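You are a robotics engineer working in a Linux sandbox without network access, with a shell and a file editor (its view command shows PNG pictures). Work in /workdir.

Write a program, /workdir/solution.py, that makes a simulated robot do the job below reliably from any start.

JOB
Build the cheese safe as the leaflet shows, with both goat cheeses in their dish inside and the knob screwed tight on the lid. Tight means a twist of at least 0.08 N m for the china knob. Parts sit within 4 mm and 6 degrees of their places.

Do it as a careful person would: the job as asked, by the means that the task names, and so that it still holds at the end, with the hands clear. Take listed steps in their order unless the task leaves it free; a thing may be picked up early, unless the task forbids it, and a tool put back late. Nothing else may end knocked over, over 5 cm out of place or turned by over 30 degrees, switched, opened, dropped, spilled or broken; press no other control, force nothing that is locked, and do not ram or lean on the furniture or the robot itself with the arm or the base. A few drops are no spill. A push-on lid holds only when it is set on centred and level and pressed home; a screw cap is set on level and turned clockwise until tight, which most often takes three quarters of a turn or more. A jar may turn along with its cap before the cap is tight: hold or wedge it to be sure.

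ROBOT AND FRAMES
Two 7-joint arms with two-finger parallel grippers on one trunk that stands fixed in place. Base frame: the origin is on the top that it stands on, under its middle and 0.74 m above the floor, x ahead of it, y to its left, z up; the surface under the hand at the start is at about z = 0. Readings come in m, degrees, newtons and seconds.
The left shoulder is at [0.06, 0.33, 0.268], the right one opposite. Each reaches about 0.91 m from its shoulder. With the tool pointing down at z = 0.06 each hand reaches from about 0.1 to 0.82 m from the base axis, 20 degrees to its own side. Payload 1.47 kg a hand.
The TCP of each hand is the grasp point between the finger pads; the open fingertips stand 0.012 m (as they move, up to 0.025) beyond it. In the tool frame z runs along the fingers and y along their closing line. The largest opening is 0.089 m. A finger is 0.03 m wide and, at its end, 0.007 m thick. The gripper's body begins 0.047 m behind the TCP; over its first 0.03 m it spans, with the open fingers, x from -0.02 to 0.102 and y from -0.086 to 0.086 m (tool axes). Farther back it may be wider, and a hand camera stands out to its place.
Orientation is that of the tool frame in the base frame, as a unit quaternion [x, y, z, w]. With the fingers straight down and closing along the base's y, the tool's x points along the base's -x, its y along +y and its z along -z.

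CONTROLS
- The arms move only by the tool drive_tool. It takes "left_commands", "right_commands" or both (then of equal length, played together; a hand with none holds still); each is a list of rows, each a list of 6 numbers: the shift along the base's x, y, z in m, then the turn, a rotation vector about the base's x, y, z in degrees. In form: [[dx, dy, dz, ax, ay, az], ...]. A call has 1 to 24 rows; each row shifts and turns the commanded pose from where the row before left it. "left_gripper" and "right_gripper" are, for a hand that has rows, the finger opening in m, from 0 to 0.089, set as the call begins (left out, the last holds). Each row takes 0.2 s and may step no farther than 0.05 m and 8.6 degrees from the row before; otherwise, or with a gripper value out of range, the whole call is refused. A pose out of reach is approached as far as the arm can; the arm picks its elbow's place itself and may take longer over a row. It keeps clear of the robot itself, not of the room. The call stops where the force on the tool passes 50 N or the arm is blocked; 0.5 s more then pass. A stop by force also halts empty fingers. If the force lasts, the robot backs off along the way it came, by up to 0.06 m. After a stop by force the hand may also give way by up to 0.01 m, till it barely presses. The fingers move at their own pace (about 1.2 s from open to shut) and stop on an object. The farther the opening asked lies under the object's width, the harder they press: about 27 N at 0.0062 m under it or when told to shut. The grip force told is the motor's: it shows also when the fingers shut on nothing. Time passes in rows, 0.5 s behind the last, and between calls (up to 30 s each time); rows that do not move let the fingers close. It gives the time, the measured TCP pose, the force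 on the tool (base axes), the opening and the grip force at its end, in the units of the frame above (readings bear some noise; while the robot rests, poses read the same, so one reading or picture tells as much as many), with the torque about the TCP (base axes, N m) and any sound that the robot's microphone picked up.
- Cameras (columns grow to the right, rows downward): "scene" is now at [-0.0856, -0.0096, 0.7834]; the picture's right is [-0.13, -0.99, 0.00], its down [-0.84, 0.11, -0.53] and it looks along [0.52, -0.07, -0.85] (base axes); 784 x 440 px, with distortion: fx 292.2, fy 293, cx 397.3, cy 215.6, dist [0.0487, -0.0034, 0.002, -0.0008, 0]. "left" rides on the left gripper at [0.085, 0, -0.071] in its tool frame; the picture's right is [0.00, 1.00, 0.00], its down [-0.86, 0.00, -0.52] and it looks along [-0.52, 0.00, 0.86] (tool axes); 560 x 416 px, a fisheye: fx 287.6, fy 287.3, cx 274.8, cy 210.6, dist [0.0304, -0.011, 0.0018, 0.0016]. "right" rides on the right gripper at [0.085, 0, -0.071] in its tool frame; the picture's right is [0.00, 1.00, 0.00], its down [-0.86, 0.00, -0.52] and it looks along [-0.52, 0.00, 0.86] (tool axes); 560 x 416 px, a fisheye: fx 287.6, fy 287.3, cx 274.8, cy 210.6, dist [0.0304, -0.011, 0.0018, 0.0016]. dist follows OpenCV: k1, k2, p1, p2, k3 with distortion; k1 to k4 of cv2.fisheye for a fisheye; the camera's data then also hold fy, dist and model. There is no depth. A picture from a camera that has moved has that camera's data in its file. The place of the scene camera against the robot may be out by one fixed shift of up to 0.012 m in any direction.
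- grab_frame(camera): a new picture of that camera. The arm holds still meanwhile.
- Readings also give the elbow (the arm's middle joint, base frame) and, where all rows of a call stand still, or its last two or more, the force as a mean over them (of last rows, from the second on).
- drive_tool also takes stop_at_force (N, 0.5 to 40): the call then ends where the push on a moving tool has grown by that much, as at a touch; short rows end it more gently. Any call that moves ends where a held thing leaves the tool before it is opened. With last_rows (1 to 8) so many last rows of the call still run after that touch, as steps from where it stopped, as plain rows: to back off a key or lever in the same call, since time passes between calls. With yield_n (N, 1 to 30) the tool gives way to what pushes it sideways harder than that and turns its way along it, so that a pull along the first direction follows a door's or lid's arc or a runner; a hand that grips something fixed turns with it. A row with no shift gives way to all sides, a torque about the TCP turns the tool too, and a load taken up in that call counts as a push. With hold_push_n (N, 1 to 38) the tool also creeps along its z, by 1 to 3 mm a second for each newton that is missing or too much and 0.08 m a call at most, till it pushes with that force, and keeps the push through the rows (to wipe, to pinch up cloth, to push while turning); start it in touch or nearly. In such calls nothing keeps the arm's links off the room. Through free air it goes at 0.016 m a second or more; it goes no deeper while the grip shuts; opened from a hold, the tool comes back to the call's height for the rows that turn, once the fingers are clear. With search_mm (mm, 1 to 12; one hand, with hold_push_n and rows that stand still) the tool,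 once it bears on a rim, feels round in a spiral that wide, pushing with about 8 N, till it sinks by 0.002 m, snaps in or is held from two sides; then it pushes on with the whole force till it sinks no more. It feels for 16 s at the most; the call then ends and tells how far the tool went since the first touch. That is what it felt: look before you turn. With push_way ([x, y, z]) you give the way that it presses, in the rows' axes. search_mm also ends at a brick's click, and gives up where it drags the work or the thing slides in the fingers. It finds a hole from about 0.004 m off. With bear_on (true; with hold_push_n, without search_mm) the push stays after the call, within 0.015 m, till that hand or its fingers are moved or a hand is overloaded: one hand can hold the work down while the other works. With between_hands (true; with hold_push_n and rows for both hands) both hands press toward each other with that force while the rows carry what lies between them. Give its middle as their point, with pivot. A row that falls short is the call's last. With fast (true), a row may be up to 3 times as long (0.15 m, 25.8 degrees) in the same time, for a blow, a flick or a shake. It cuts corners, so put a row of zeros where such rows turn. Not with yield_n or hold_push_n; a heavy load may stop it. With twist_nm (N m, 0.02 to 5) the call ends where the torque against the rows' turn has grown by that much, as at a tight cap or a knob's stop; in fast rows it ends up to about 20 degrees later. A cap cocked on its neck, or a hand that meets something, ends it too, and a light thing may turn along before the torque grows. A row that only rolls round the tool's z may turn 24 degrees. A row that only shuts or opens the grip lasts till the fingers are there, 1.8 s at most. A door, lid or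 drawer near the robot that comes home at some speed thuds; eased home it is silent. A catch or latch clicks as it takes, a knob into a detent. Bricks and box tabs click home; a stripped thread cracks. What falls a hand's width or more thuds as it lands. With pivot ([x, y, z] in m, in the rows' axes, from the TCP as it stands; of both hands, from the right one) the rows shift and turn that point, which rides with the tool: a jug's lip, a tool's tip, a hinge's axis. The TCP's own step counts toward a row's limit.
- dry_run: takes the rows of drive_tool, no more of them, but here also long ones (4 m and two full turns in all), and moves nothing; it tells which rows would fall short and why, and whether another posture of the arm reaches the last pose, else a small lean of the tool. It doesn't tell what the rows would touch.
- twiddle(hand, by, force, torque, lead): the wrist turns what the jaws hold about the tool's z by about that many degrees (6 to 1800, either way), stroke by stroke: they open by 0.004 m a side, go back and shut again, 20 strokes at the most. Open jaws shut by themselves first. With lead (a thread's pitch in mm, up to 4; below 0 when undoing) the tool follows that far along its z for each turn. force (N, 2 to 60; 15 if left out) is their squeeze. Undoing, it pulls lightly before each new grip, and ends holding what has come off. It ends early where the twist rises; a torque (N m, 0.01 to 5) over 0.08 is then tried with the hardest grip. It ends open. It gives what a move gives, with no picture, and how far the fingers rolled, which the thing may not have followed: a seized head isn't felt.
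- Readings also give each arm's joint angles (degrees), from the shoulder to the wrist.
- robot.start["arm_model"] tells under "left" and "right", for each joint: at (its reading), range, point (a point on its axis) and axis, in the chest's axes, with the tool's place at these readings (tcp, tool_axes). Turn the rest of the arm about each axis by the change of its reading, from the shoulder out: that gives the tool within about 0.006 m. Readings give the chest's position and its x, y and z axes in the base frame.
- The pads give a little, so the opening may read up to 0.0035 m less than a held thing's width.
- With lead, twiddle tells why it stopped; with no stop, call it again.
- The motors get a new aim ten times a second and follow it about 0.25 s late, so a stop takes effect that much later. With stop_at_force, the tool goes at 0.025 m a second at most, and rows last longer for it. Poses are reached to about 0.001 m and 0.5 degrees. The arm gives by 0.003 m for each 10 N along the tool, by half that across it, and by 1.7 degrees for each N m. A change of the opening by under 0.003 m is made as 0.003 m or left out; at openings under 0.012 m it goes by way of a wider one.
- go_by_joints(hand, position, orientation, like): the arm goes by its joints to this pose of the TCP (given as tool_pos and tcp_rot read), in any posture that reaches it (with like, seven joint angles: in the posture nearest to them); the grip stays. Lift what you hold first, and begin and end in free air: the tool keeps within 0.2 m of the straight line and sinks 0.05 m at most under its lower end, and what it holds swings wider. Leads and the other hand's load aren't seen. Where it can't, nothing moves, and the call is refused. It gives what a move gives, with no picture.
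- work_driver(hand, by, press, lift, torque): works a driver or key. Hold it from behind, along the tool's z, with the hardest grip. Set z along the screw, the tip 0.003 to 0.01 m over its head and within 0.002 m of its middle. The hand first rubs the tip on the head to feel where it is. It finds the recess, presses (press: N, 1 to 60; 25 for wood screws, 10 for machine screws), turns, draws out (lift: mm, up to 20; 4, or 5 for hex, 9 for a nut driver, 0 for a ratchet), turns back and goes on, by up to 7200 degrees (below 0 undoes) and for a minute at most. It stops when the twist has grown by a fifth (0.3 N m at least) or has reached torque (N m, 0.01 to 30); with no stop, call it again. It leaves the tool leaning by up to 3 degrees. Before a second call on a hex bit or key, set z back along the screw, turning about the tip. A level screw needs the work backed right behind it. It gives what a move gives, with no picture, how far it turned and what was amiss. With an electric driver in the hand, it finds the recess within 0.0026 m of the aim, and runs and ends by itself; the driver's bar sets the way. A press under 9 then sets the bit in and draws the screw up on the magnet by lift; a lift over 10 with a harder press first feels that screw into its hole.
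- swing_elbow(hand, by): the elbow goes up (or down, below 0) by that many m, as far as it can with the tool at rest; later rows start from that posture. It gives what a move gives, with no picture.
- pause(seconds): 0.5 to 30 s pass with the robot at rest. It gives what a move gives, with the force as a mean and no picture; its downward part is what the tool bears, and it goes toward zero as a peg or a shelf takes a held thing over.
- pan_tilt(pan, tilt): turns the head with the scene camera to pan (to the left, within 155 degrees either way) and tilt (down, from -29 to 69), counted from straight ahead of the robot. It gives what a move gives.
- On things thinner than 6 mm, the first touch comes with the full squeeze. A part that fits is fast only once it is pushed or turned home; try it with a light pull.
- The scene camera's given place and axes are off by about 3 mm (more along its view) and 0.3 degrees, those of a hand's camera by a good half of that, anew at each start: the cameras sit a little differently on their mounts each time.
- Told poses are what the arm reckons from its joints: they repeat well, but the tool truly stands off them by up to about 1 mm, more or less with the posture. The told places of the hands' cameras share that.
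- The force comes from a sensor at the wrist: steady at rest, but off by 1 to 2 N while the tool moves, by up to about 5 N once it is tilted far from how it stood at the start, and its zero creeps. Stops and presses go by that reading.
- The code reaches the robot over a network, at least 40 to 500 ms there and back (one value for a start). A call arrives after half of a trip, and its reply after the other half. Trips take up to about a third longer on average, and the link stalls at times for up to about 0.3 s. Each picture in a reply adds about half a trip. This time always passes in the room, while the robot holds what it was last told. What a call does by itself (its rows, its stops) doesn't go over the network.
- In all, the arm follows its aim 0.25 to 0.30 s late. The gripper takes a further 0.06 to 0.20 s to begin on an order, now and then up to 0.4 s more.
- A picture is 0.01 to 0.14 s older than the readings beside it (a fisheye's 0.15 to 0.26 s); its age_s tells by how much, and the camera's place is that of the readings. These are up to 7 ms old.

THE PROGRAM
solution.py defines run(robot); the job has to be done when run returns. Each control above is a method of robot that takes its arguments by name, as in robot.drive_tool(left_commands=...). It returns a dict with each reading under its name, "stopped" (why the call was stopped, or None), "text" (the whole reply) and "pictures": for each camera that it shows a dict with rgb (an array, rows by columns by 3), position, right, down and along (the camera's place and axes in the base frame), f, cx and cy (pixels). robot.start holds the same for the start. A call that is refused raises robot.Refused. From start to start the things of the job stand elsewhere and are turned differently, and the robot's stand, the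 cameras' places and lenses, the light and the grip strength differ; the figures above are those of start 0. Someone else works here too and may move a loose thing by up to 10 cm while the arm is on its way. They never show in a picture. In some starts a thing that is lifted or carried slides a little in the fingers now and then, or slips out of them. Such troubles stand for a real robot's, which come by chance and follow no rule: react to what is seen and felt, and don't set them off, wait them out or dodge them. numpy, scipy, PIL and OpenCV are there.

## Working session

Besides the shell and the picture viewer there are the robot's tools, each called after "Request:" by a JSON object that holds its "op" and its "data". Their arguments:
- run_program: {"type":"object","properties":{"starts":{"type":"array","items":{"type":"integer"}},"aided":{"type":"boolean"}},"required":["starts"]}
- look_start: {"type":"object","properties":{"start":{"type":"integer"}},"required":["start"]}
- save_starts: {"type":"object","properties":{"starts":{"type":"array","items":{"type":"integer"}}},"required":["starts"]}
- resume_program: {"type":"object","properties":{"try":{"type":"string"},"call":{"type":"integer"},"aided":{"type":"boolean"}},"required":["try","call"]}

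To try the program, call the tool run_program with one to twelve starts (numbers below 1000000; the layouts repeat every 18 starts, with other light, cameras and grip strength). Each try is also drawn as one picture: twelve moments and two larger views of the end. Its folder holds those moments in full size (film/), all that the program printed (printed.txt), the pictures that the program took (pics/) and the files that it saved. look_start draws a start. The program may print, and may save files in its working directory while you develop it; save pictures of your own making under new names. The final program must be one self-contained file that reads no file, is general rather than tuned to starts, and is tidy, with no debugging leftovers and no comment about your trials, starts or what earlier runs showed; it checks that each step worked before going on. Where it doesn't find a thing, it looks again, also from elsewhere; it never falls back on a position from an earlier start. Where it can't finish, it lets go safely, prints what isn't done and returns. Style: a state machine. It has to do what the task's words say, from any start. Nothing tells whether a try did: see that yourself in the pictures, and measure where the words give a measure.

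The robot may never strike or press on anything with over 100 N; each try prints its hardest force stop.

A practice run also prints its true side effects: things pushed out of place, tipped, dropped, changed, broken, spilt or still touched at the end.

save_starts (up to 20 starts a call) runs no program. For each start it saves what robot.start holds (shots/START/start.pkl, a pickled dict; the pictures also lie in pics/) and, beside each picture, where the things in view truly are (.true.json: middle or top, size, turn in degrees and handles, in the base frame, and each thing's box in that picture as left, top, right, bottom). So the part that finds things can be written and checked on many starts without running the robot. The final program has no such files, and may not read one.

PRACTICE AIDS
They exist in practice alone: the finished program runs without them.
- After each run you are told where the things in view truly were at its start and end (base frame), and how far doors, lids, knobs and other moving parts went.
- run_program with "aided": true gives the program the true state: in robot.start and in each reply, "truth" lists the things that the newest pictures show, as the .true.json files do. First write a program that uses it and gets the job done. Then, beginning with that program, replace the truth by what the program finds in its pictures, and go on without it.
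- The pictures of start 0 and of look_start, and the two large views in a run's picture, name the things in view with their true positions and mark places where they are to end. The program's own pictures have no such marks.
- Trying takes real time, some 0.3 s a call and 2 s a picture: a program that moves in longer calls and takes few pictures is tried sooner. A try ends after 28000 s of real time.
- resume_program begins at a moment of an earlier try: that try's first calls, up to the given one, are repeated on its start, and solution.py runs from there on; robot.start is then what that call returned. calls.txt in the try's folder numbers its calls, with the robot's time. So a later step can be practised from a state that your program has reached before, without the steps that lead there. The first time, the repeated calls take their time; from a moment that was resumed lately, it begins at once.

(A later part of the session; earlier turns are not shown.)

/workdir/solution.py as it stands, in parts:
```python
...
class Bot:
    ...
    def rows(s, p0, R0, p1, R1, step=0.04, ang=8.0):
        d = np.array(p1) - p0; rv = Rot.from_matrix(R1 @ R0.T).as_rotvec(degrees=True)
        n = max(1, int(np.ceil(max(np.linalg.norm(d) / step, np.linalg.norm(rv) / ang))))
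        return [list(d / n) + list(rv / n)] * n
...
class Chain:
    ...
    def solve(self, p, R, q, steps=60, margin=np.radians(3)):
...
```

View /workdir/tmp/a.png

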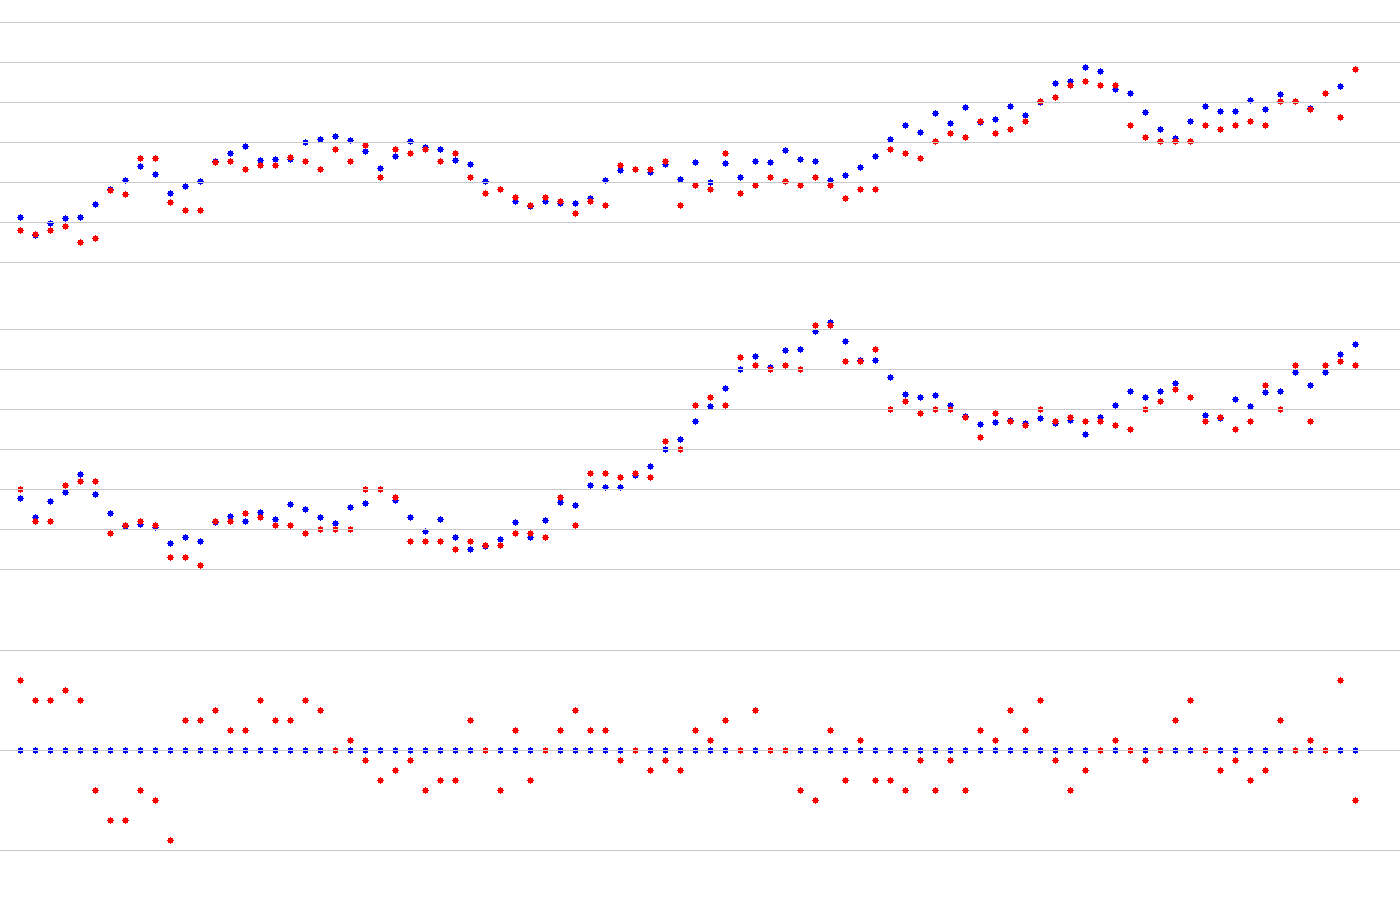

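```bash
cd /workdir
mkdir -p dev/src; cat > dev/src/a_geom.py <<'EOF'
import cv2
import numpy as np
from scipy.spatial.transform import Rotation

MM = 1e-3
UP = np.array([0.0, 0.0, 1.0])


# ---------------------------------------------------------------- poses (4 x 4 matrices)

def unit(v):
    return v / (np.linalg.norm(v, axis=-1, keepdims=True) + 1e-12)


def frame(position=(0, 0, 0), rotation=np.eye(3)):
    pose = np.eye(4)
    pose[:3, :3], pose[:3, 3] = rotation, position
    return pose


def shift(x=0.0, y=0.0, z=0.0):
    return frame((x, y, z))


def turn(x=0.0, y=0.0, z=0.0):
    """A turn by a rotation vector in degrees."""
    return frame(rotation=Rotation.from_rotvec([x, y, z], degrees=True).as_matrix())


def inverse(pose):
    return frame(-pose[:3, :3].T @ pose[:3, 3], pose[:3, :3].T)


def apply(pose, points):
    return points @ pose[:3, :3].T + pose[:3, 3]


def difference(start, end):
    """Shift (m) and rotation vector (degrees) that lead from one pose to another, in base axes."""
    rotation = Rotation.from_matrix(end[:3, :3] @ start[:3, :3].T)
    return np.r_[end[:3, 3] - start[:3, 3], rotation.as_rotvec(degrees=True)]


def moved(pose, step):
    return frame(pose[:3, 3] + step[:3], turn(*step[3:])[:3, :3] @ pose[:3, :3])


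def heading(pose):
    return np.degrees(np.arctan2(pose[1, 0], pose[0, 0]))


def tilt(pose):
    return np.degrees(np.arccos(np.clip(pose[2, 2], -1, 1)))


def upright(x, y, z, yaw=0.0):
    return shift(x, y, z) @ turn(z=yaw)


DOWN = turn(y=180)
EOF
cat > tmp/core1.py <<'EOF'

def tip_reach(opening):
    return 0.055 * np.sqrt(1 - ((opening / 2 - 0.009) / 0.055) ** 2) - 0.030

def finger_boxes(opening):
    tip, half = tip_reach(opening), opening / 2
    boxes = []
    for s in (-1, 1):
        boxes.append(((0, s * (half + 0.0045), tip - 0.02), (0.0155, 0.0045, 0.02)))
        boxes.append(((0, s * (half + 0.014), tip - 0.05), (0.018, 0.014, 0.022)))
    return boxes

class Picture:
    def __init__(self, data):
        self.rgb = np.asarray(data['rgb'], np.float32)
        self.pose = frame(data['position'], Rotation.from_matrix(np.array([data['right'], data['down'], data['along']]).T).as_matrix())
        self.eye = self.pose[:3, 3]
        self.focal = np.array([data['f'], data['fy']]); self.middle = np.array([data['cx'], data['cy']])
        self.dist = np.array(data['dist']); self.blinds = []
    def project(self, points):
        p = (points - self.eye) @ self.pose[:3, :3]
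        r = np.hypot(p[..., 0], p[..., 1]) + 1e-12
        t = np.arctan2(r, p[..., 2])
        t = t * np.polyval([*self.dist[::-1], 1], t * t)
        return p[..., :2] * (t / r)[..., None] * self.focal + self.middle
    def sample(self, pixels):
        pixels = pixels.astype(np.float32)
        return cv2.remap(self.rgb, pixels[..., 0], pixels[..., 1], cv2.INTER_CUBIC)

def hidden(eye, points, blinds):
    out = np.zeros(len(points), bool)
    for pose, half in blinds:
        a = (eye - pose[:3, 3]) @ pose[:3, :3]
        d = (points - eye) @ pose[:3, :3]; d = np.where(np.abs(d) < 1e-9, 1e-9, d)
        t0, t1 = (-half - a) / d, (half - a) / d
        near, far = np.minimum(t0, t1).max(1), np.maximum(t0, t1).min(1)
        out |= (near < far) & (near < 1) & (far > 0)
    return out

def loop(corners, z):
    c = np.c_[corners, np.full(len(corners), z)]
    return list(zip(c, np.roll(c, -1, 0)))
def rectangle(x, y, lx, ly):
    return np.array([(-1, -1), (1, -1), (1, 1), (-1, 1)]) * (lx / 2, ly / 2) + (x, y)
def prism(corners, low, high):
    return loop(corners, low) + loop(corners, high) + [(np.r_[c, low], np.r_[c, high]) for c in corners]

class Shape:
    def __init__(self, edges, boxes, spacing=2.0):
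        pts, tan = [], []
        for a, b in edges:
            n = max(1, int(np.linalg.norm(b - a) / spacing) - 1)
            pts.append(a + (b - a) * (np.arange(n)[:, None] + 1) / (n + 1)); tan.append(np.tile(unit(b - a), (n, 1)))
        self.points, self.tangents = np.vstack(pts) * MM, np.vstack(tan)
        self.boxes = [(np.array(c) * MM, np.array(s) * MM / 2) for c, s in boxes]
    def blinds(self, pose, margin):
        return [(pose @ shift(*c), h + margin) for c, h in self.boxes]
    def outline(self, pose, pic):
        seen = ~hidden(pic.eye, apply(pose, self.points), self.blinds(pose, -0.05 * MM))
        return self.points[seen], self.tangents[seen]

MORT = [(75 * sx, 55 * sy) for sx, sy in ((-1, -1), (1, -1), (1, 1), (-1, 1))]
BASE = Shape(loop(rectangle(0, 0, 196, 156), 0) + loop(rectangle(0, 0, 119, 59), 0) + sum((loop(rectangle(x, y, 21, 21), 0) for x, y in MORT), []), [((0, 0, -13), (196, 156, 26))], 2.5)
SECTION = np.array([(-10, -10), (10, -10), (10, -3.5), (5, -3.5), (5, 3.5), (10, 3.5), (10, 10), (3.5, 10), (3.5, 5), (-3.5, 5), (-3.5, 10), (-10, 10)], float)
POST = Shape(loop(SECTION, 115) + loop(rectangle(0, 0, 20, 20), 0) + [(np.r_[c, 0], np.r_[c, 115]) for c in rectangle(0, 0, 20, 20)], [((0, 0, 57.5), (20, 20, 115))], 1.5)
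def panel(length):
    return Shape(prism(rectangle(0, 0, length, 6), 0, 95), [((0, 0, 47.5), (length, 6, 95))], 2.0)
LONG, SHORT = panel(138), panel(98)
LID = Shape(loop(rectangle(0, 0, 188, 148), 0), [((0, 0, -5), (188, 148, 10))], 3)

def measure(shape, pose, pic, reach, blinds):
    pts, tan = shape.outline(pose, pic)
    w = apply(pose, pts); px = pic.project(w)
    ok = ~hidden(pic.eye, w, blinds + pic.blinds) & (px[:, 0] > 8) & (px[:, 0] < 552) & (px[:, 1] > 8) & (px[:, 1] < 378)
    pts, tan, w, px = pts[ok], tan[ok], w[ok], px[ok]
    if not len(pts): return pts, px, px, np.zeros(0), np.zeros(0)
    t = pic.project(w + tan @ pose[:3, :3].T * MM) - px; t = unit(t); n = t[:, ::-1] * (1, -1)
    s = np.arange(-reach - 1, reach + 1.01, 0.5)
    prof = sum(pic.sample(px[:, None] + s[None, :, None] * n[:, None] + k * t[:, None]) for k in (-1, 0, 1)) / 3
    g = np.linalg.norm(prof[:, 2:] - prof[:, :-2], axis=2); s = s[1:-1]
    peak = (g[:, 1:-1] >= g[:, :-2]) & (g[:, 1:-1] >= g[:, 2:])
    i = np.argmax(peak * np.sqrt(g[:, 1:-1]) * np.exp(-0.5 * (s[1:-1] / reach) ** 2), 1) + 1
    r = np.arange(len(i)); a, b, c = g[r, i - 1], g[r, i], g[r, i + 1]
    off = s[i] + 0.25 * np.clip((a - c) / (a - 2 * b + c - 1e-6), -1, 1)
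    return pts, px + off[:, None] * n, n, np.where(peak.any(1), b, 0), off

def fit(shape, pose, pics, sigma, reaches=(6, 4, 2.5, 1.5, 1.5), blinds=(), tag=None):
    prior = pose; x = np.zeros(6); sigma = np.array(sigma, float) + 1e-4
    def at(x): return prior @ shift(*(x[:3] * MM)) @ turn(*x[3:])
    for reach in reaches:
        found = [measure(shape, at(x), pic, reach, list(blinds)) for pic in pics]
        strength = np.concatenate([f[3] for f in found]); base = np.clip(strength / 25, 0, 1) ** 2
        def resid(x):
            T = at(x); return np.concatenate([((pic.project(apply(T, f[0])) - f[1]) * f[2]).sum(1) for pic, f in zip(pics, found)])
        for k in range(3):
            r = resid(x); J = np.stack([(resid(x + 0.01 * e) - r) / 0.01 for e in np.eye(6)], 1)
            w = base / (1 + (r / (0.25 * reach)) ** 2) ** (1 if k else 0.5)
            H = J.T @ (J * w[:, None]) + np.diag(sigma ** -2)
            x = x - np.linalg.solve(H, J.T @ (w * r) + x / sigma ** 2)
    r = resid(x); q = np.mean((np.abs(r) < 0.8) & (strength > 10)) if len(r) else 0
    if tag:
        print(tag, 'x', x.round(2), 'sd', np.sqrt(np.diag(np.linalg.inv(H))).round(2), 'q %.2f n %d' % (q, len(r)))
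        for pic, f in zip(pics, found): pic.marks = getattr(pic, 'marks', []) + [(pic.project(apply(at(x), f[0])), f[1])]
    return at(x), q

def draw(pic, name, k=3):
    im = cv2.resize(pic.rgb[:, :, ::-1].astype(np.uint8), None, fx=k, fy=k, interpolation=cv2.INTER_CUBIC)
    for model, seen in getattr(pic, 'marks', []):
        for pts, col in ((seen, (0, 0, 255)), (model, (0, 255, 0))):
            for p in pts: cv2.circle(im, tuple(np.round(((p + 0.5) * k - 0.5) * 16).astype(int)), 12, col, -1, cv2.LINE_AA, 4)
    cv2.imwrite(name, cv2.rotate(im, cv2.ROTATE_180))

class Arm:
    def __init__(self, robot, side):
        self.robot, self.side = robot, side; self.read(robot.start); self.aim = self.pose
        self.mount = inverse(self.pose) @ Picture(robot.start['pictures'][side]).pose
    def read(self, r):
        s = self.side; self.reply = r
        self.pose = frame(r[s + '_tool_pos'], Rotation.from_quat(r[s + '_tcp_rot']).as_matrix())
        self.force = np.array(r.get(s + '_mean force', r[s + '_force'])); self.moment = np.array(r[s + '_moment'])
        self.width, self.squeeze, self.joints = r[s + '_grip_width'], r[s + '_grasp_force'], np.array(r[s + '_joint angles'])
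        if r['stopped']: self.aim = self.pose
    def drive(self, rows, grip=None, **kw):
        for i in range(0, len(rows), 24):
            a = {self.side + '_commands': [[float(v) for v in r] for r in rows[i:i + 24]]}
            if grip is not None: a[self.side + '_gripper'] = grip
            for r in rows[i:i + 24]: self.aim = moved(self.aim, r)
            self.read(self.robot.drive_tool(**a, **kw))
            if self.reply['stopped']: print('  stopped:', self.reply['stopped']); return self.reply['stopped']
    def line(self, T, step=0.03, ang=8.0, rest=0, **kw):
        d = difference(self.aim, T); n = int(np.ceil(max(np.linalg.norm(d[:3]) / step, np.linalg.norm(d[3:]) / ang, 1)))
        return self.drive([d / n] * n + [np.zeros(6)] * rest, **kw)
    def grip(self, w): self.drive([np.zeros(6)] * 2, grip=w)
    def jump(self, T, like=None):
        kw = {} if like is None else {'like': [float(v) for v in like]}
        self.read(self.robot.go_by_joints(hand=self.side, position=[float(v) for v in T[:3, 3]], orientation=[float(v) for v in Rotation.from_matrix(T[:3, :3]).as_quat()], **kw)); self.aim = T
    def look(self):
        pic = Picture(self.robot.grab_frame(camera=self.side)['pictures'][self.side])
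        self.pose = pic.pose @ inverse(self.mount)
        pic.blinds = [(self.pose @ shift(*c), np.array(h) + 0.002) for c, h in finger_boxes(self.width)]
        return pic
    def show(self, tag):
        print(tag, 'p', (self.pose[:3, 3] * 1000).round(1), 'F', self.force, 'M', self.moment, 'w', self.width, self.squeeze, 't', self.reply['time'], [(k, v) for k, v in self.reply.items() if 'sound' in k or 'hear' in k or 'micro' in k])
EOF
cat > tmp/exp.py <<'EOF'
def run(robot):
    np.set_printoptions(suppress=True, linewidth=200)
    L, R = Arm(robot, 'left'), Arm(robot, 'right')
    R.line(shift(0.3, -0.45, 0.3) @ DOWN)
    base = upright(0.391, 0.002, 0.026, 0)
    for k, (y, yaw, corner, psi) in enumerate(((0.21, 0, 0, 90), (0.33, 0, 1, 0))):
        post = upright(0.275, y, 0.010, yaw)
        G = shift(z=0.103) @ turn(z=psi) @ DOWN
        L.line(shift(z=0.12) @ post @ G, grip=0.04)
        L.line(shift(z=0.045) @ post @ G, rest=2)
        pic = L.look(); post, q = fit(POST, post, [pic], (3, 3, 1, .1, .1, 2), tag='post'); draw(pic, 'p%d_a.png' % k)
        L.line(post @ G, step=0.015); L.show('at post')
        L.grip(0.0); L.show('gripped')
        L.line(shift(z=0.04) @ L.aim, step=0.01); L.show('lifted')
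        L.line(shift(z=0.10) @ L.aim)
        goal = base @ upright(MORT[corner][0] * MM, MORT[corner][1] * MM, 0, 90 * corner)
        L.line(shift(z=0.12) @ goal @ G); L.line(shift(z=0.012) @ goal @ G, rest=2)
        for it in range(4):
            pic = L.look()
            held, q = fit(POST, L.pose @ inverse(G), [pic], (3, 3, 2, .3, .3, .5) , tag='held')
            base, q = fit(BASE, base, [pic], (3, 3, 3, .2, .2, 1), blinds=POST.blinds(held, 0.002), tag='base'); draw(pic, 'p%d_b%d.png' % (k, it))
            G = inverse(held) @ L.pose
            goal = base @ upright(MORT[corner][0] * MM, MORT[corner][1] * MM, 0, 90 * corner)
            d = difference(goal, held); print('held-goal', (d[:3] * 1000).round(2), d[3:].round(2))
            if it < 3: L.line(moved(L.aim, difference(L.pose, shift(z=0.003) @ goal @ G)), rest=2)
        for i in range(14):
            L.drive([[0, 0, -0.001, 0, 0, 0]] * 2 + [[0] * 6] * 2); L.show('down')
            if L.force[2] > 14: break
        print(L.reply['text'])
        L.look()
        L.line(shift(z=0.006) @ L.aim, step=0.001, rest=2); L.show('pull')
        L.line(shift(z=-0.005) @ L.aim, step=0.001, rest=2); L.show('back')
        L.grip(0.04); L.line(shift(z=0.04) @ L.aim, rest=2); L.look()
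        L.line(shift(z=0.1) @ L.aim)
EOF
cat dev/src/a_geom.py tmp/core1.py tmp/exp.py > solution.py
```

```text
(no output)
```

Request:
{"op": "run_program", "data": {"starts": [2], "aided": true}}

```text
start 2: the program ran to its end; ended at 104 s after 75 calls; force stops 0; side effects: none; picture: runs/007_start2/film.png
truly, at the start (base frame, m): cheese safe base middle [0.391, 0.002, 0.013], turned 0.0 degrees; grooved post middle [0.275, 0.39, 0.068], turned -90.0 degrees; grooved post middle [0.275, 0.33, 0.068], turned 0.0 degrees; grooved post middle [0.275, 0.27, 0.068], turned -90.0 degrees; grooved post middle [0.275, 0.21, 0.068], turned 0.0 degrees; long gauze panel middle [0.505, 0.355, 0.057], turned -90.0 degrees; long gauze panel middle [0.405, 0.355, 0.057], turned -90.0 degrees; short gauze panel middle [0.455, 0.225, 0.057], turned -90.0 degrees; short gauze panel middle [0.35, 0.225, 0.057], turned -90.0 degrees; blue stoneware dish middle [0.332, -0.198, 0.018], turned -90.0 degrees; goat cheese middle [0.346, -0.303, 0.027], turned 127.0 degrees; goat cheese middle [0.242, -0.38, 0.027], turned 88.0 degrees; cheese safe lid middle [0.468, -0.26, 0.036], turned -90.0 degrees; china knob middle [0.133, -0.191, 0.016], turned 114.0 degrees; panel board middle [0.39, 0.3, 0.015], turned -90.0 degrees; small red t-shirt middle [0.661, 0.029, 0.032], its own corners (two of the hem, then the upper outer ends) [[0.576, 0.014, 0.002], [0.653, 0.033, 0.001], [0.709, -0.069, 0.001], [0.604, 0.103, 0.001]], the middle of its top edge [0.751, 0.001, 0.002], 21% lying open
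truly, at the end (base frame, m): cheese safe base middle [0.391, 0.002, 0.013], turned 0.0 degrees; grooved post middle [0.275, 0.39, 0.068], turned -90.0 degrees; grooved post middle [0.466, -0.053, 0.064], turned 90.0 degrees; grooved post middle [0.275, 0.27, 0.068], turned -90.0 degrees; grooved post middle [0.316, -0.053, 0.064], turned 0.0 degrees; long gauze panel middle [0.505, 0.355, 0.057], turned -90.0 degrees; long gauze panel middle [0.405, 0.355, 0.057], turned -90.0 degrees; short gauze panel middle [0.455, 0.225, 0.057], turned -90.0 degrees; short gauze panel middle [0.35, 0.225, 0.057], turned -90.0 degrees; blue stoneware dish middle [0.332, -0.198, 0.018], turned -90.0 degrees; goat cheese middle [0.346, -0.303, 0.027], turned 127.0 degrees; goat cheese middle [0.242, -0.38, 0.027], turned 88.0 degrees; cheese safe lid middle [0.468, -0.26, 0.036], turned -90.0 degrees; china knob middle [0.133, -0.191, 0.016], turned 114.0 degrees; small red t-shirt middle [0.661, 0.029, 0.032], its own corners (two of the hem, then the upper outer ends) [[0.576, 0.014, 0.002], [0.653, 0.033, 0.001], [0.709, -0.069, 0.001], [0.604, 0.103, 0.001]], the middle of its top edge [0.751, 0.001, 0.002], 21% lying open; lid board middle [0.39, -0.26, 0.011], turned -90.0 degrees
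-0.01  0.08] sd [0.34 0.23 0.42 0.13 0.17 0.1 ] q 0.80 n 311
held-goal [ 0.28 -0.12  1.63] [-0.04 -0.13 -0.11]
down p [466.6 -53.5 126.7] F [-0.42  0.37 -0.05] M [-0.06 -0.07  0.  ] w 0.0199 27.3 t 75.8 []
down p [466.6 -53.4 124.3] F [-0.14  0.28 -0.32] M [-0.06 -0.03  0.  ] w 0.0199 28.0 t 77.2 []
down p [466.6 -53.4 122.9] F [-1.04  0.7   1.64] M [-0.05 -0.01  0.01] w 0.0199 27.9 t 78.6 []
down p [466.4 -53.2 120.4] F [-0.51  0.32 -0.15] M [-0.07 -0.05  0.01] w 0.0199 27.6 t 80.0 []
down p [466.4 -53.3 118.3] F [-0.51  0.21  0.04] M [-0.04 -0.06  0.01] w 0.0199 28.1 t 81.4 []
down p [466.5 -53.1 116.7] F [-0.36  0.23  0.03] M [-0.03 -0.06  0.  ] w 0.0199 27.4 t 82.8 []
down p [466.2 -53.2 114.7] F [-0.17  0.2   0.06] M [-0.04 -0.04 -0.01] w 0.0199 28.2 t 84.2 []
down p [466.3 -53.2 112.4] F [-0.28  0.29 -0.08] M [-0.04 -0.04 -0.01] w 0.0199 28.3 t 85.7 []
down p [466.3 -53.4 110. ] F [-0.42  0.19  0.05] M [-0.03 -0.07  0.01] w 0.0199 28.1 t 87.1 []
down p [466.3 -53.5 108.8] F [-0.6   0.22 -0.03] M [-0.06 -0.1   0.  ] w 0.0199 28.2 t 88.5 []
down p [466.6 -53.3 106.6] F [-0.38  0.2   0.06] M [-0.04 -0.06  0.  ] w 0.0199 28.1 t 89.9 []
down p [466.7 -53.5 106.5] F [-1.62  1.33  3.94] M [0.05 0.   0.02] w 0.0199 28.1 t 91.3 []
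down p [466.8 -53.7 106.5] F [-2.94  2.56  7.48] M [0.11 0.07 0.02] w 0.0199 28.0 t 92.7 []
down p [466.9 -53.9 106.3] F [-4.35  3.9  10.96] M [0.16 0.09 0.03] w 0.0199 27.5 t 94.1 []
time: 94.1
left_tool_pos: [0.4669, -0.0539, 0.1063]
left_tcp_rot: [0.707, -0.707, -0.001, 0.0]
left_force: [-4.4, 4.2, 11.0]
left_mean force: [-4.35, 3.9, 10.96]
left_moment: [0.16, 0.09, 0.03]
left_grip_width: 0.0199
left_grasp_force: 27.5
left_joint angles: [34.9, 25.2, 9.4, 104.7, -5.2, 50.8, -43.2]
left_elbow: [0.1961, 0.2251, 0.5109]
right_tool_pos: [0.2999, -0.4493, 0.3001]
right_tcp_rot: [0.0, 1.0, 0.0, 0.0]
right_force: [0.2, -0.3, -0.2]
right_mean force: [0.12, -0.27, -0.07]
right_moment: [0.06, 0.03, 0.0]
right_grip_width: 0.0889
right_grasp_force: 0.0
right_joint angles: [42.5, -64.7, -39.4, 137.3, -35.6, 99.2, -163.3]
right_elbow: [-0.1002, -0.5221, 0.4298]
left joints allow a turn about the tool's z of: [160.0, -260.0]
chest position: [0.0001, -0.0, 0.2679]
chest axes: [[1.0, 0.0, 0.0002], [0.0, 1.0, 0.0], [-0.0002, 0.0, 1.0]]
head pan, tilt: [-5.3, 60.0]
pull p [466.7 -53.6 106.3] F [-0.76  0.54  0.64] M [-0.03 -0.07  0.01] w 0.0199 28.1 t 96.7 []
back p [466.9 -53.8 106.3] F [-3.12  2.73  7.57] M [0.1  0.08 0.02] w 0.0199 27.8 t 98.9 []
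```

```bash
cd /workdir; D=$(ls -d runs/* | tail -1); ls $D; cat $D/printed.txt | cut -c1-200 | grep -v '^right_\|^chest\|^head\|elbow' | head -120
```

```text
calls.txt
film
film.png
p0_a.png
p0_b0.png
p0_b1.png
p0_b2.png
p0_b3.png
p1_a.png
p1_b0.png
p1_b1.png
p1_b2.png
p1_b3.png
pics
printed.txt
solution.py
post x [ 0.5   0.58 -1.36  0.02 -0.07  0.52] sd [0.18 0.44 0.52 0.1  0.08 0.77] q 0.75 n 212
at post p [274.7 210.1 111.1] F [-0.3  0.   0.5] M [ 0.01 -0.04  0.  ] w 0.0398 0.0 t 9.4 []
gripped p [274.6 210.2 111.1] F [-0.32 -0.07  0.48] M [ 0.02 -0.02  0.  ] w 0.0199 27.2 t 11.1 []
lifted p [274.7 210.3 151.7] F [-0.4 -0.3 -0.4] M [ 0.05 -0.06 -0.01] w 0.0199 27.7 t 12.7 []
held x [ 1.44  0.9  -0.42 -0.09 -0.33  0.16] sd [0.2  0.35 0.57 0.24 0.17 0.46] q 0.73 n 124
base x [ 1.46  2.71 -3.88 -0.04 -0.07  0.05] sd [0.22 0.18 0.34 0.13 0.17 0.09] q 0.81 n 344
held-goal [-0.95 -1.41 14.92] [ 0.09 -0.27  0.05]
held x [ 0.04  0.31 -0.38 -0.05 -0.08 -0.01] sd [0.17 0.34 0.57 0.24 0.17 0.47] q 0.73 n 125
base x [-0.76 -0.68  0.66 -0.08 -0.05 -0.07] sd [0.21 0.18 0.35 0.13 0.18 0.09] q 0.78 n 311
held-goal [1.13 0.09 1.76] [-0.28 -0.14  0.11]
held x [-0.05 -0.23  0.14 -0.03  0.02  0.  ] sd [0.16 0.34 0.57 0.24 0.13 0.46] q 0.77 n 124
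base x [-0.42  0.43  0.63 -0.07 -0.05 -0.01] sd [0.19 0.17 0.33 0.13 0.18 0.09] q 0.82 n 315
held-goal [-0.54  0.71  2.83] [0.32 0.36 0.14]
held x [ 0.05  0.09 -0.15 -0.06 -0.06  0.02] sd [0.17 0.34 0.56 0.23 0.14 0.46] q 0.78 n 124
base x [ 0.25 -0.29 -0.7  -0.1  -0.05 -0.07] sd [0.19 0.17 0.33 0.13 0.18 0.09] q 0.80 n 313
held-goal [ 0.25 -0.2   3.8 ] [-0.2  -0.1   0.21]
down p [316.3 -52.5 127.8] F [-0.22  0.29 -0.16] M [-0.04 -0.05  0.  ] w 0.0199 27.6 t 24.7 []
down p [316.4 -52.4 125.6] F [-0.27  0.2   0.21] M [-0.03 -0.06 -0.01] w 0.0199 27.8 t 26.1 []
down p [316.3 -52.3 124. ] F [-0.43  0.26 -0.03] M [-0.03 -0.07 -0.01] w 0.0199 28.0 t 27.6 []
down p [316.  -52.3 121.9] F [-0.61  0.13 -0.02] M [-0.03 -0.04  0.01] w 0.0199 28.0 t 29.0 []
down p [316.2 -52.7 119.8] F [-0.43  0.13  0.15] M [-0.05  0.    0.  ] w 0.0199 28.2 t 30.4 []
down p [316.2 -52.8 118.3] F [-0.16  0.15  0.  ] M [-0.02  0.    0.  ] w 0.0199 27.6 t 31.8 []
down p [316.2 -52.6 116.1] F [-0.48  0.1   0.02] M [-0.03 -0.07  0.  ] w 0.0199 28.0 t 33.2 []
down p [316.  -52.7 114.3] F [-0.44  0.23  0.16] M [-0.04 -0.08  0.  ] w 0.0199 28.3 t 34.6 []
down p [316.1 -52.7 112. ] F [-0.35  0.35  0.16] M [-0.05 -0.07  0.  ] w 0.0199 27.8 t 36.1 []
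down p [316.1 -52.9 109.6] F [-0.21  0.31  0.15] M [-0.05 -0.05  0.  ] w 0.0199 27.9 t 37.5 []
down p [316.2 -52.8 108.2] F [-0.35  0.25  0.23] M [-0.01 -0.06  0.  ] w 0.0199 27.9 t 38.9 []
down p [316.  -52.9 107. ] F [-1.07  0.84  2.88] M [ 0.04 -0.03  0.  ] w 0.0199 27.6 t 40.3 []
down p [316.2 -53.3 107. ] F [-2.09  2.03  6.49] M [0.11 0.   0.02] w 0.0199 27.4 t 41.7 []
down p [316.4 -53.4 106.9] F [-3.35  2.56 10.33] M [0.11 0.05 0.01] w 0.0199 27.7 t 43.1 []
time: 43.1
left_tool_pos: [0.3164, -0.0534, 0.1069]
left_tcp_rot: [-0.706, 0.708, 0.001, -0.002]
left_force: [-3.3, 2.5, 10.3]
left_mean force: [-3.35, 2.56, 10.33]
left_moment: [0.11, 0.05, 0.01]
left_grip_width: 0.0199
left_grasp_force: 27.7
left_joint angles: [28.3, 9.5, 28.2, 128.4, -6.1, 43.5, -29.5]
left joints allow a turn about the tool's z of: [180.0, -210.0]
pull p [316.5 -52.7 107.9] F [-0.37 -0.53 -0.5 ] M [-0.13 -0.07  0.01] w 0.0199 28.5 t 45.7 []
back p [316.7 -52.9 106.9] F [-2.27  1.16  6.42] M [0.01 0.04 0.01] w 0.0199 28.2 t 48.0 []
post x [ 0.29 -0.95 -2.12 -0.06 -0.02  1.  ] sd [0.43 0.16 0.51 0.08 0.1  0.7 ] q 0.78 n 212
at post p [275.4 328.8 110.5] F [-0.1  0.3  0.5] M [-0.06 -0.02  0.  ] w 0.0406 0.1 t 59.5 []
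gripped p [275.4 328.9 110.5] F [0.05 0.34 0.54] M [-0.04  0.    0.  ] w 0.0199 27.3 t 61.1 []
lifted p [274.2 329.  150.9] F [-0.2  0.1 -0.3] M [-0.02 -0.03 -0.01] w 0.0199 28.1 t 62.7 []
held x [ 1.63 -0.66 -0.27  0.14  0.18  0.  ] sd [0.32 0.18 0.49 0.14 0.22 0.46] q 0.70 n 124
base x [ 0.33  0.32 -0.15  0.05  0.07  0.09] sd [0.26 0.19 0.35 0.13 0.16 0.09] q 0.80 n 342
held-goal [-1.51  1.5  12.24] [-0.29  0.1  -0.07]
held x [ 0.25 -0.11 -0.41 -0.01  0.14  0.05] sd [0.33 0.16 0.51 0.13 0.23 0.47] q 0.68 n 123
base x [-0.59  0.45 -1.4  -0.04  0.04  0.04] sd [0.38 0.24 0.47 0.14 0.18 0.1 ] q 0.71 n 312
held-goal [1.01 0.2  4.23] [ 0.05 -0.05 -0.05]
held x [ 0.13 -0.03 -0.2  -0.02  0.09  0.04] sd [0.34 0.17 0.52 0.13 0.23 0.46] q 0.73 n 124
base x [ 0.47 -0.24  0.47 -0.    0.03  0.01] sd [0.3  0.21 0.4  0.13 0.17 0.09] q 0.72 n 311
held-goal [-0.35  0.68  2.5 ] [-0.02 -0.1  -0.02]
held x [ 0.35 -0.07 -0.3  -0.05  0.03  0.02] sd [0.32 0.15 0.48 0.13 0.22 0.46] q 0.70 n 125
base x [ 0.07 -0.07  0.14 -0.01 -0.01  0.08] sd [0.34 0.23 0.42 0.13 0.17 0.1 ] q 0.80 n 311
held-goal [ 0.28 -0.12  1.63] [-0.04 -0.13 -0.11]
down p [466.6 -53.5 126.7] F [-0.42  0.37 -0.05] M [-0.06 -0.07  0.  ] w 0.0199 27.3 t 75.8 []
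down p [466.6 -53.4 124.3] F [-0.14  0.28 -0.32] M [-0.06 -0.03  0.  ] w 0.0199 28.0 t 77.2 []
down p [466.6 -53.4 122.9] F [-1.04  0.7   1.64] M [-0.05 -0.01  0.01] w 0.0199 27.9 t 78.6 []
down p [466.4 -53.2 120.4] F [-0.51  0.32 -0.15] M [-0.07 -0.05  0.01] w 0.0199 27.6 t 80.0 []
down p [466.4 -53.3 118.3] F [-0.51  0.21  0.04] M [-0.04 -0.06  0.01] w 0.0199 28.1 t 81.4 []
down p [466.5 -53.1 116.7] F [-0.36  0.23  0.03] M [-0.03 -0.06  0.  ] w 0.0199 27.4 t 82.8 []
down p [466.2 -53.2 114.7] F [-0.17  0.2   0.06] M [-0.04 -0.04 -0.01] w 0.0199 28.2 t 84.2 []
down p [466.3 -53.2 112.4] F [-0.28  0.29 -0.08] M [-0.04 -0.04 -0.01] w 0.0199 28.3 t 85.7 []
down p [466.3 -53.4 110. ] F [-0.42  0.19  0.05] M [-0.03 -0.07  0.01] w 0.0199 28.1 t 87.1 []
down p [466.3 -53.5 108.8] F [-0.6   0.22 -0.03] M [-0.06 -0.1   0.  ] w 0.0199 28.2 t 88.5 []
down p [466.6 -53.3 106.6] F [-0.38  0.2   0.06] M [-0.04 -0.06  0.  ] w 0.0199 28.1 t 89.9 []
down p [466.7 -53.5 106.5] F [-1.62  1.33  3.94] M [0.05 0.   0.02] w 0.0199 28.1 t 91.3 []
down p [466.8 -53.7 106.5] F [-2.94  2.56  7.48] M [0.11 0.07 0.02] w 0.0199 28.0 t 92.7 []
down p [466.9 -53.9 106.3] F [-4.35  3.9  10.96] M [0.16 0.09 0.03] w 0.0199 27.5 t 94.1 []
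time: 94.1
left_tool_pos: [0.4669, -0.0539, 0.1063]
left_tcp_rot: [0.707, -0.707, -0.001, 0.0]
left_force: [-4.4, 4.2, 11.0]
left_mean force: [-4.35, 3.9, 10.96]
left_moment: [0.16, 0.09, 0.03]
left_grip_width: 0.0199
left_grasp_force: 27.5
left_joint angles: [34.9, 25.2, 9.4, 104.7, -5.2, 50.8, -43.2]
left joints allow a turn about the tool's z of: [160.0, -260.0]
pull p [466.7 -53.6 106.3] F [-0.76  0.54  0.64] M [-0.03 -0.07  0.01] w 0.0199 28.1 t 96.7 []
back p [466.9 -53.8 106.3] F [-3.12  2.73  7.57] M [0.1  0.08 0.02] w 0.0199 27.8 t 98.9 []
```

```bash
cd /workdir; D=runs/007_start2; python3 - <<'EOF'
import cv2,numpy as np
D='runs/007_start2/'
a=cv2.imread(D+'p0_b3.png'); b=cv2.imread(D+'p1_b3.png')
cv2.imwrite('tmp/a.png',np.hstack([a[50:1100,300:1300],b[50:1100,300:1300]]))
EOF
```

```text
(no output)
```

View /workdir/tmp/a.png

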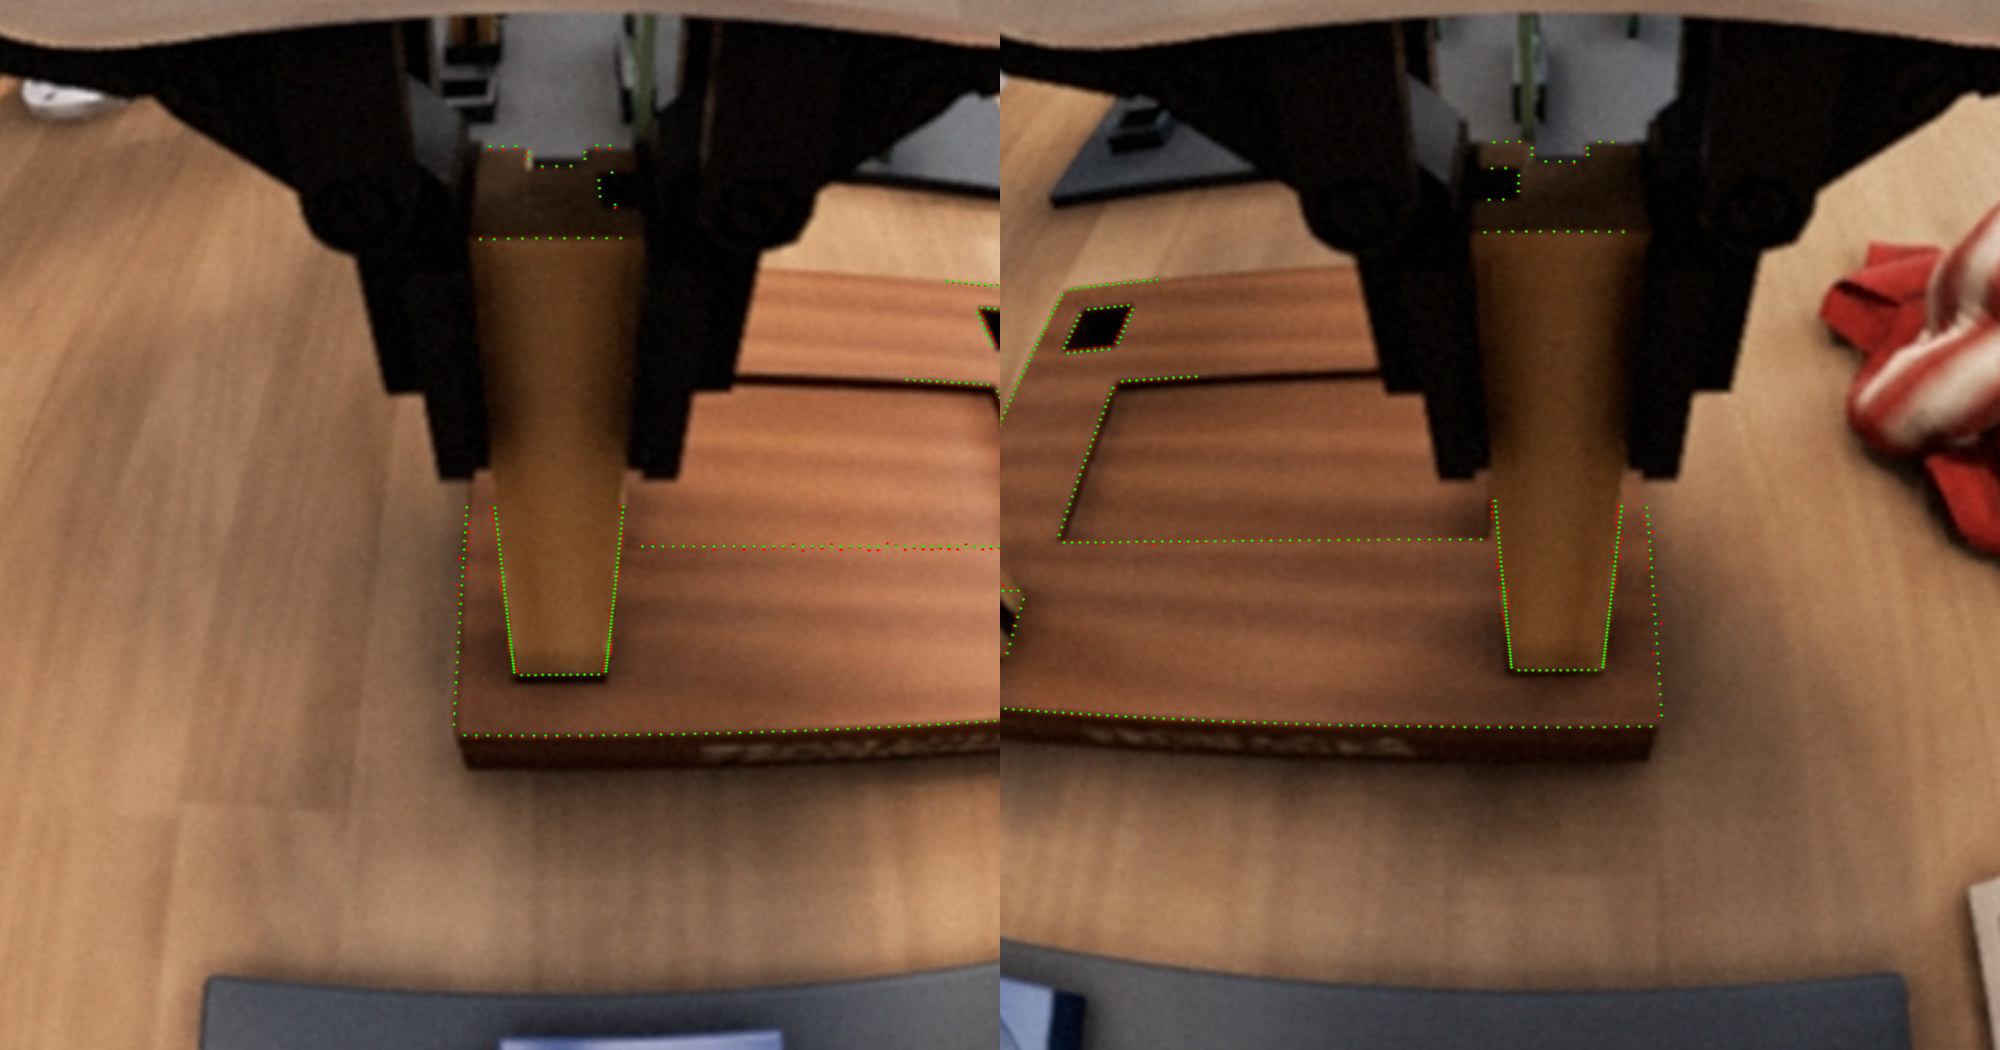

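```bash
cd /workdir
cat > tmp/exp.py <<'EOF'
def circle(x, y, r, n=24):
    a = np.arange(n) * 2 * np.pi / n
    return np.c_[x + r * np.cos(a), y + r * np.sin(a)]
DISH = Shape(loop(rectangle(0, 0, 116, 56), 16) + loop(circle(-28, 0, 25), 16) + loop(circle(28, 0, 25), 16), [((0, 0, 8), (116, 56, 16))], 2.0)
def down(A, n, lim=5, step=0.002):
    f0 = A.force[2]
    for i in range(n):
        A.drive([[0, 0, -step / 2, 0, 0, 0]] * 2 + [[0] * 6] * 2)
        if A.force[2] - f0 > 1: A.show('down')
        if A.force[2] - f0 > lim: break
    A.show('down end'); A.line(shift(z=0.0005) @ A.pose)
def run(robot):
    np.set_printoptions(suppress=True, linewidth=200)
    L, R = Arm(robot, 'left'), Arm(robot, 'right')
    L.line(shift(0.3, 0.4, 0.3) @ DOWN)
    base = upright(0.391, 0.002, 0.026, 0)
    dish = upright(0.332, -0.198, 0.010, -90)
    G = shift(z=0.029) @ turn(z=180) @ DOWN
    R.line(shift(z=0.08) @ dish @ G, grip=0.075, rest=3)
    pic = R.look(); dish, q = fit(DISH, dish, [pic], (3, 3, 1, .1, .1, 2), tag='dish'); draw(pic, 'dish_a.png')
    R.line(dish @ G, step=0.015); R.grip(0.045); R.show('dish gripped')
    R.line(shift(z=0.08) @ R.aim, step=0.015); R.show('lifted')
    R.line(shift(z=0.06) @ base @ G); R.line(shift(z=0.006) @ base @ G, rest=3)
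    for it in range(2):
        pic = R.look()
        held, q = fit(DISH, R.pose @ inverse(G), [pic], (3, 3, 2, .3, .3, .5), tag='held')
        base, q = fit(BASE, base, [pic], (3, 3, 3, .2, .2, 1), blinds=DISH.blinds(held, 0.002), tag='base'); draw(pic, 'dish_b%d.png' % it)
        G = inverse(held) @ R.pose
        d = difference(base, held); print('held-goal', (d[:3] * 1000).round(2), d[3:].round(2))
        R.line(moved(R.aim, difference(R.pose, shift(z=0.003) @ base @ G)), rest=4)
    down(R, 8); R.grip(0.07); R.line(shift(z=0.08) @ R.aim, rest=2); R.look()
    for (x, y), s in (((0.346, -0.303), 1), ((0.242, -0.38), -1)):
        G = shift(z=0.037) @ turn(z=90) @ DOWN
        c = upright(x, y, 0.01)
        R.line(shift(z=0.08) @ c @ G, grip=0.06); R.line(c @ G, step=0.015); R.grip(0.0412); R.show('cheese')
        R.line(shift(z=0.08) @ R.aim, step=0.015); R.show('lifted')
        G = shift(z=0.037) @ DOWN
        g = base @ shift(0.028 * s, 0, 0.012)
        R.line(shift(z=0.06) @ g @ G); R.line(g @ G, rest=2); R.look()
        down(R, 10, 2); R.grip(0.052); R.line(shift(z=0.08) @ R.aim, rest=2); R.look()
    R.line(shift(0.3, -0.45, 0.3) @ DOWN)
    goals = []
    for k, (y, yaw, corner, psi) in enumerate(((0.21, 0, 0, 90), (0.33, 0, 1, 0), (0.27, -90, 3, 180), (0.39, -90, 2, 180))):
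        post = upright(0.275, y, 0.010, yaw)
        G = shift(z=0.103) @ turn(z=psi) @ DOWN
        if k == 3: G = shift(z=0.103) @ turn(z=270) @ DOWN
        L.line(shift(z=0.12) @ post @ G, grip=0.04)
        L.line(post @ G, step=0.015); L.grip(0.0)
        L.line(shift(z=0.04) @ L.aim, step=0.01); L.line(shift(z=0.10) @ L.aim)
        goal = base @ upright(MORT[corner][0] * MM, MORT[corner][1] * MM, 0, 90 * corner)
        L.line(shift(z=0.12) @ goal @ G); L.line(shift(z=0.012) @ goal @ G, rest=4)
        for it in range(4):
            pic = L.look()
            held, q = fit(POST, L.pose @ inverse(G), [pic], (3, 3, 2, .3, .3, .5) , tag='held')
            base, q = fit(BASE, base, [pic], (3, 3, 3, .2, .2, 1), blinds=POST.blinds(held, 0.002) + sum((POST.blinds(g, 0.002) for g in goals), []), tag='base')
            G = inverse(held) @ L.pose
            goal = base @ upright(MORT[corner][0] * MM, MORT[corner][1] * MM, 0, 90 * corner)
            d = difference(goal, held); print('held-goal', (d[:3] * 1000).round(2), d[3:].round(2))
            if it and np.abs(d[:2]).max() < 0.0004: break
            if it < 3: L.line(moved(L.aim, difference(L.pose, shift(z=0.003) @ goal @ G)), rest=5)
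        down(L, 14); goals.append(goal @ shift(z=-0.02))
        L.grip(0.04); L.line(shift(z=0.04) @ L.aim, rest=2); L.look()
        L.line(shift(z=0.1) @ L.aim)
    print('PANELS')
    pan = upright(0.405, 0.355, 0.01, -90); G = shift(z=0.092) @ turn(z=180) @ DOWN
    L.line(shift(z=0.12) @ pan @ G, grip=0.03); L.line(shift(z=0.05) @ pan @ G, rest=2); L.look()
    L.line(pan @ G, step=0.015); L.grip(0); L.show('panel'); L.line(shift(z=0.04) @ L.aim, step=0.01); L.line(shift(z=0.10) @ L.aim, rest=2); L.show('lifted'); L.look()
    goal = base @ upright(0, -0.055, 0.095, 180)
    L.line(shift(z=0.02) @ goal @ G); 
    for dy in (0.03, -0.03, 0):
        L.line(shift(z=0.005, y=dy) @ goal @ G, rest=5); L.look()
    R.line(shift(0.391, -0.22, 0.2) @ turn(z=90) @ turn(y=-15) @ DOWN, rest=3); R.look()
EOF
cat dev/src/a_geom.py tmp/core1.py tmp/exp.py > solution.py
```

```text
(no output)
```

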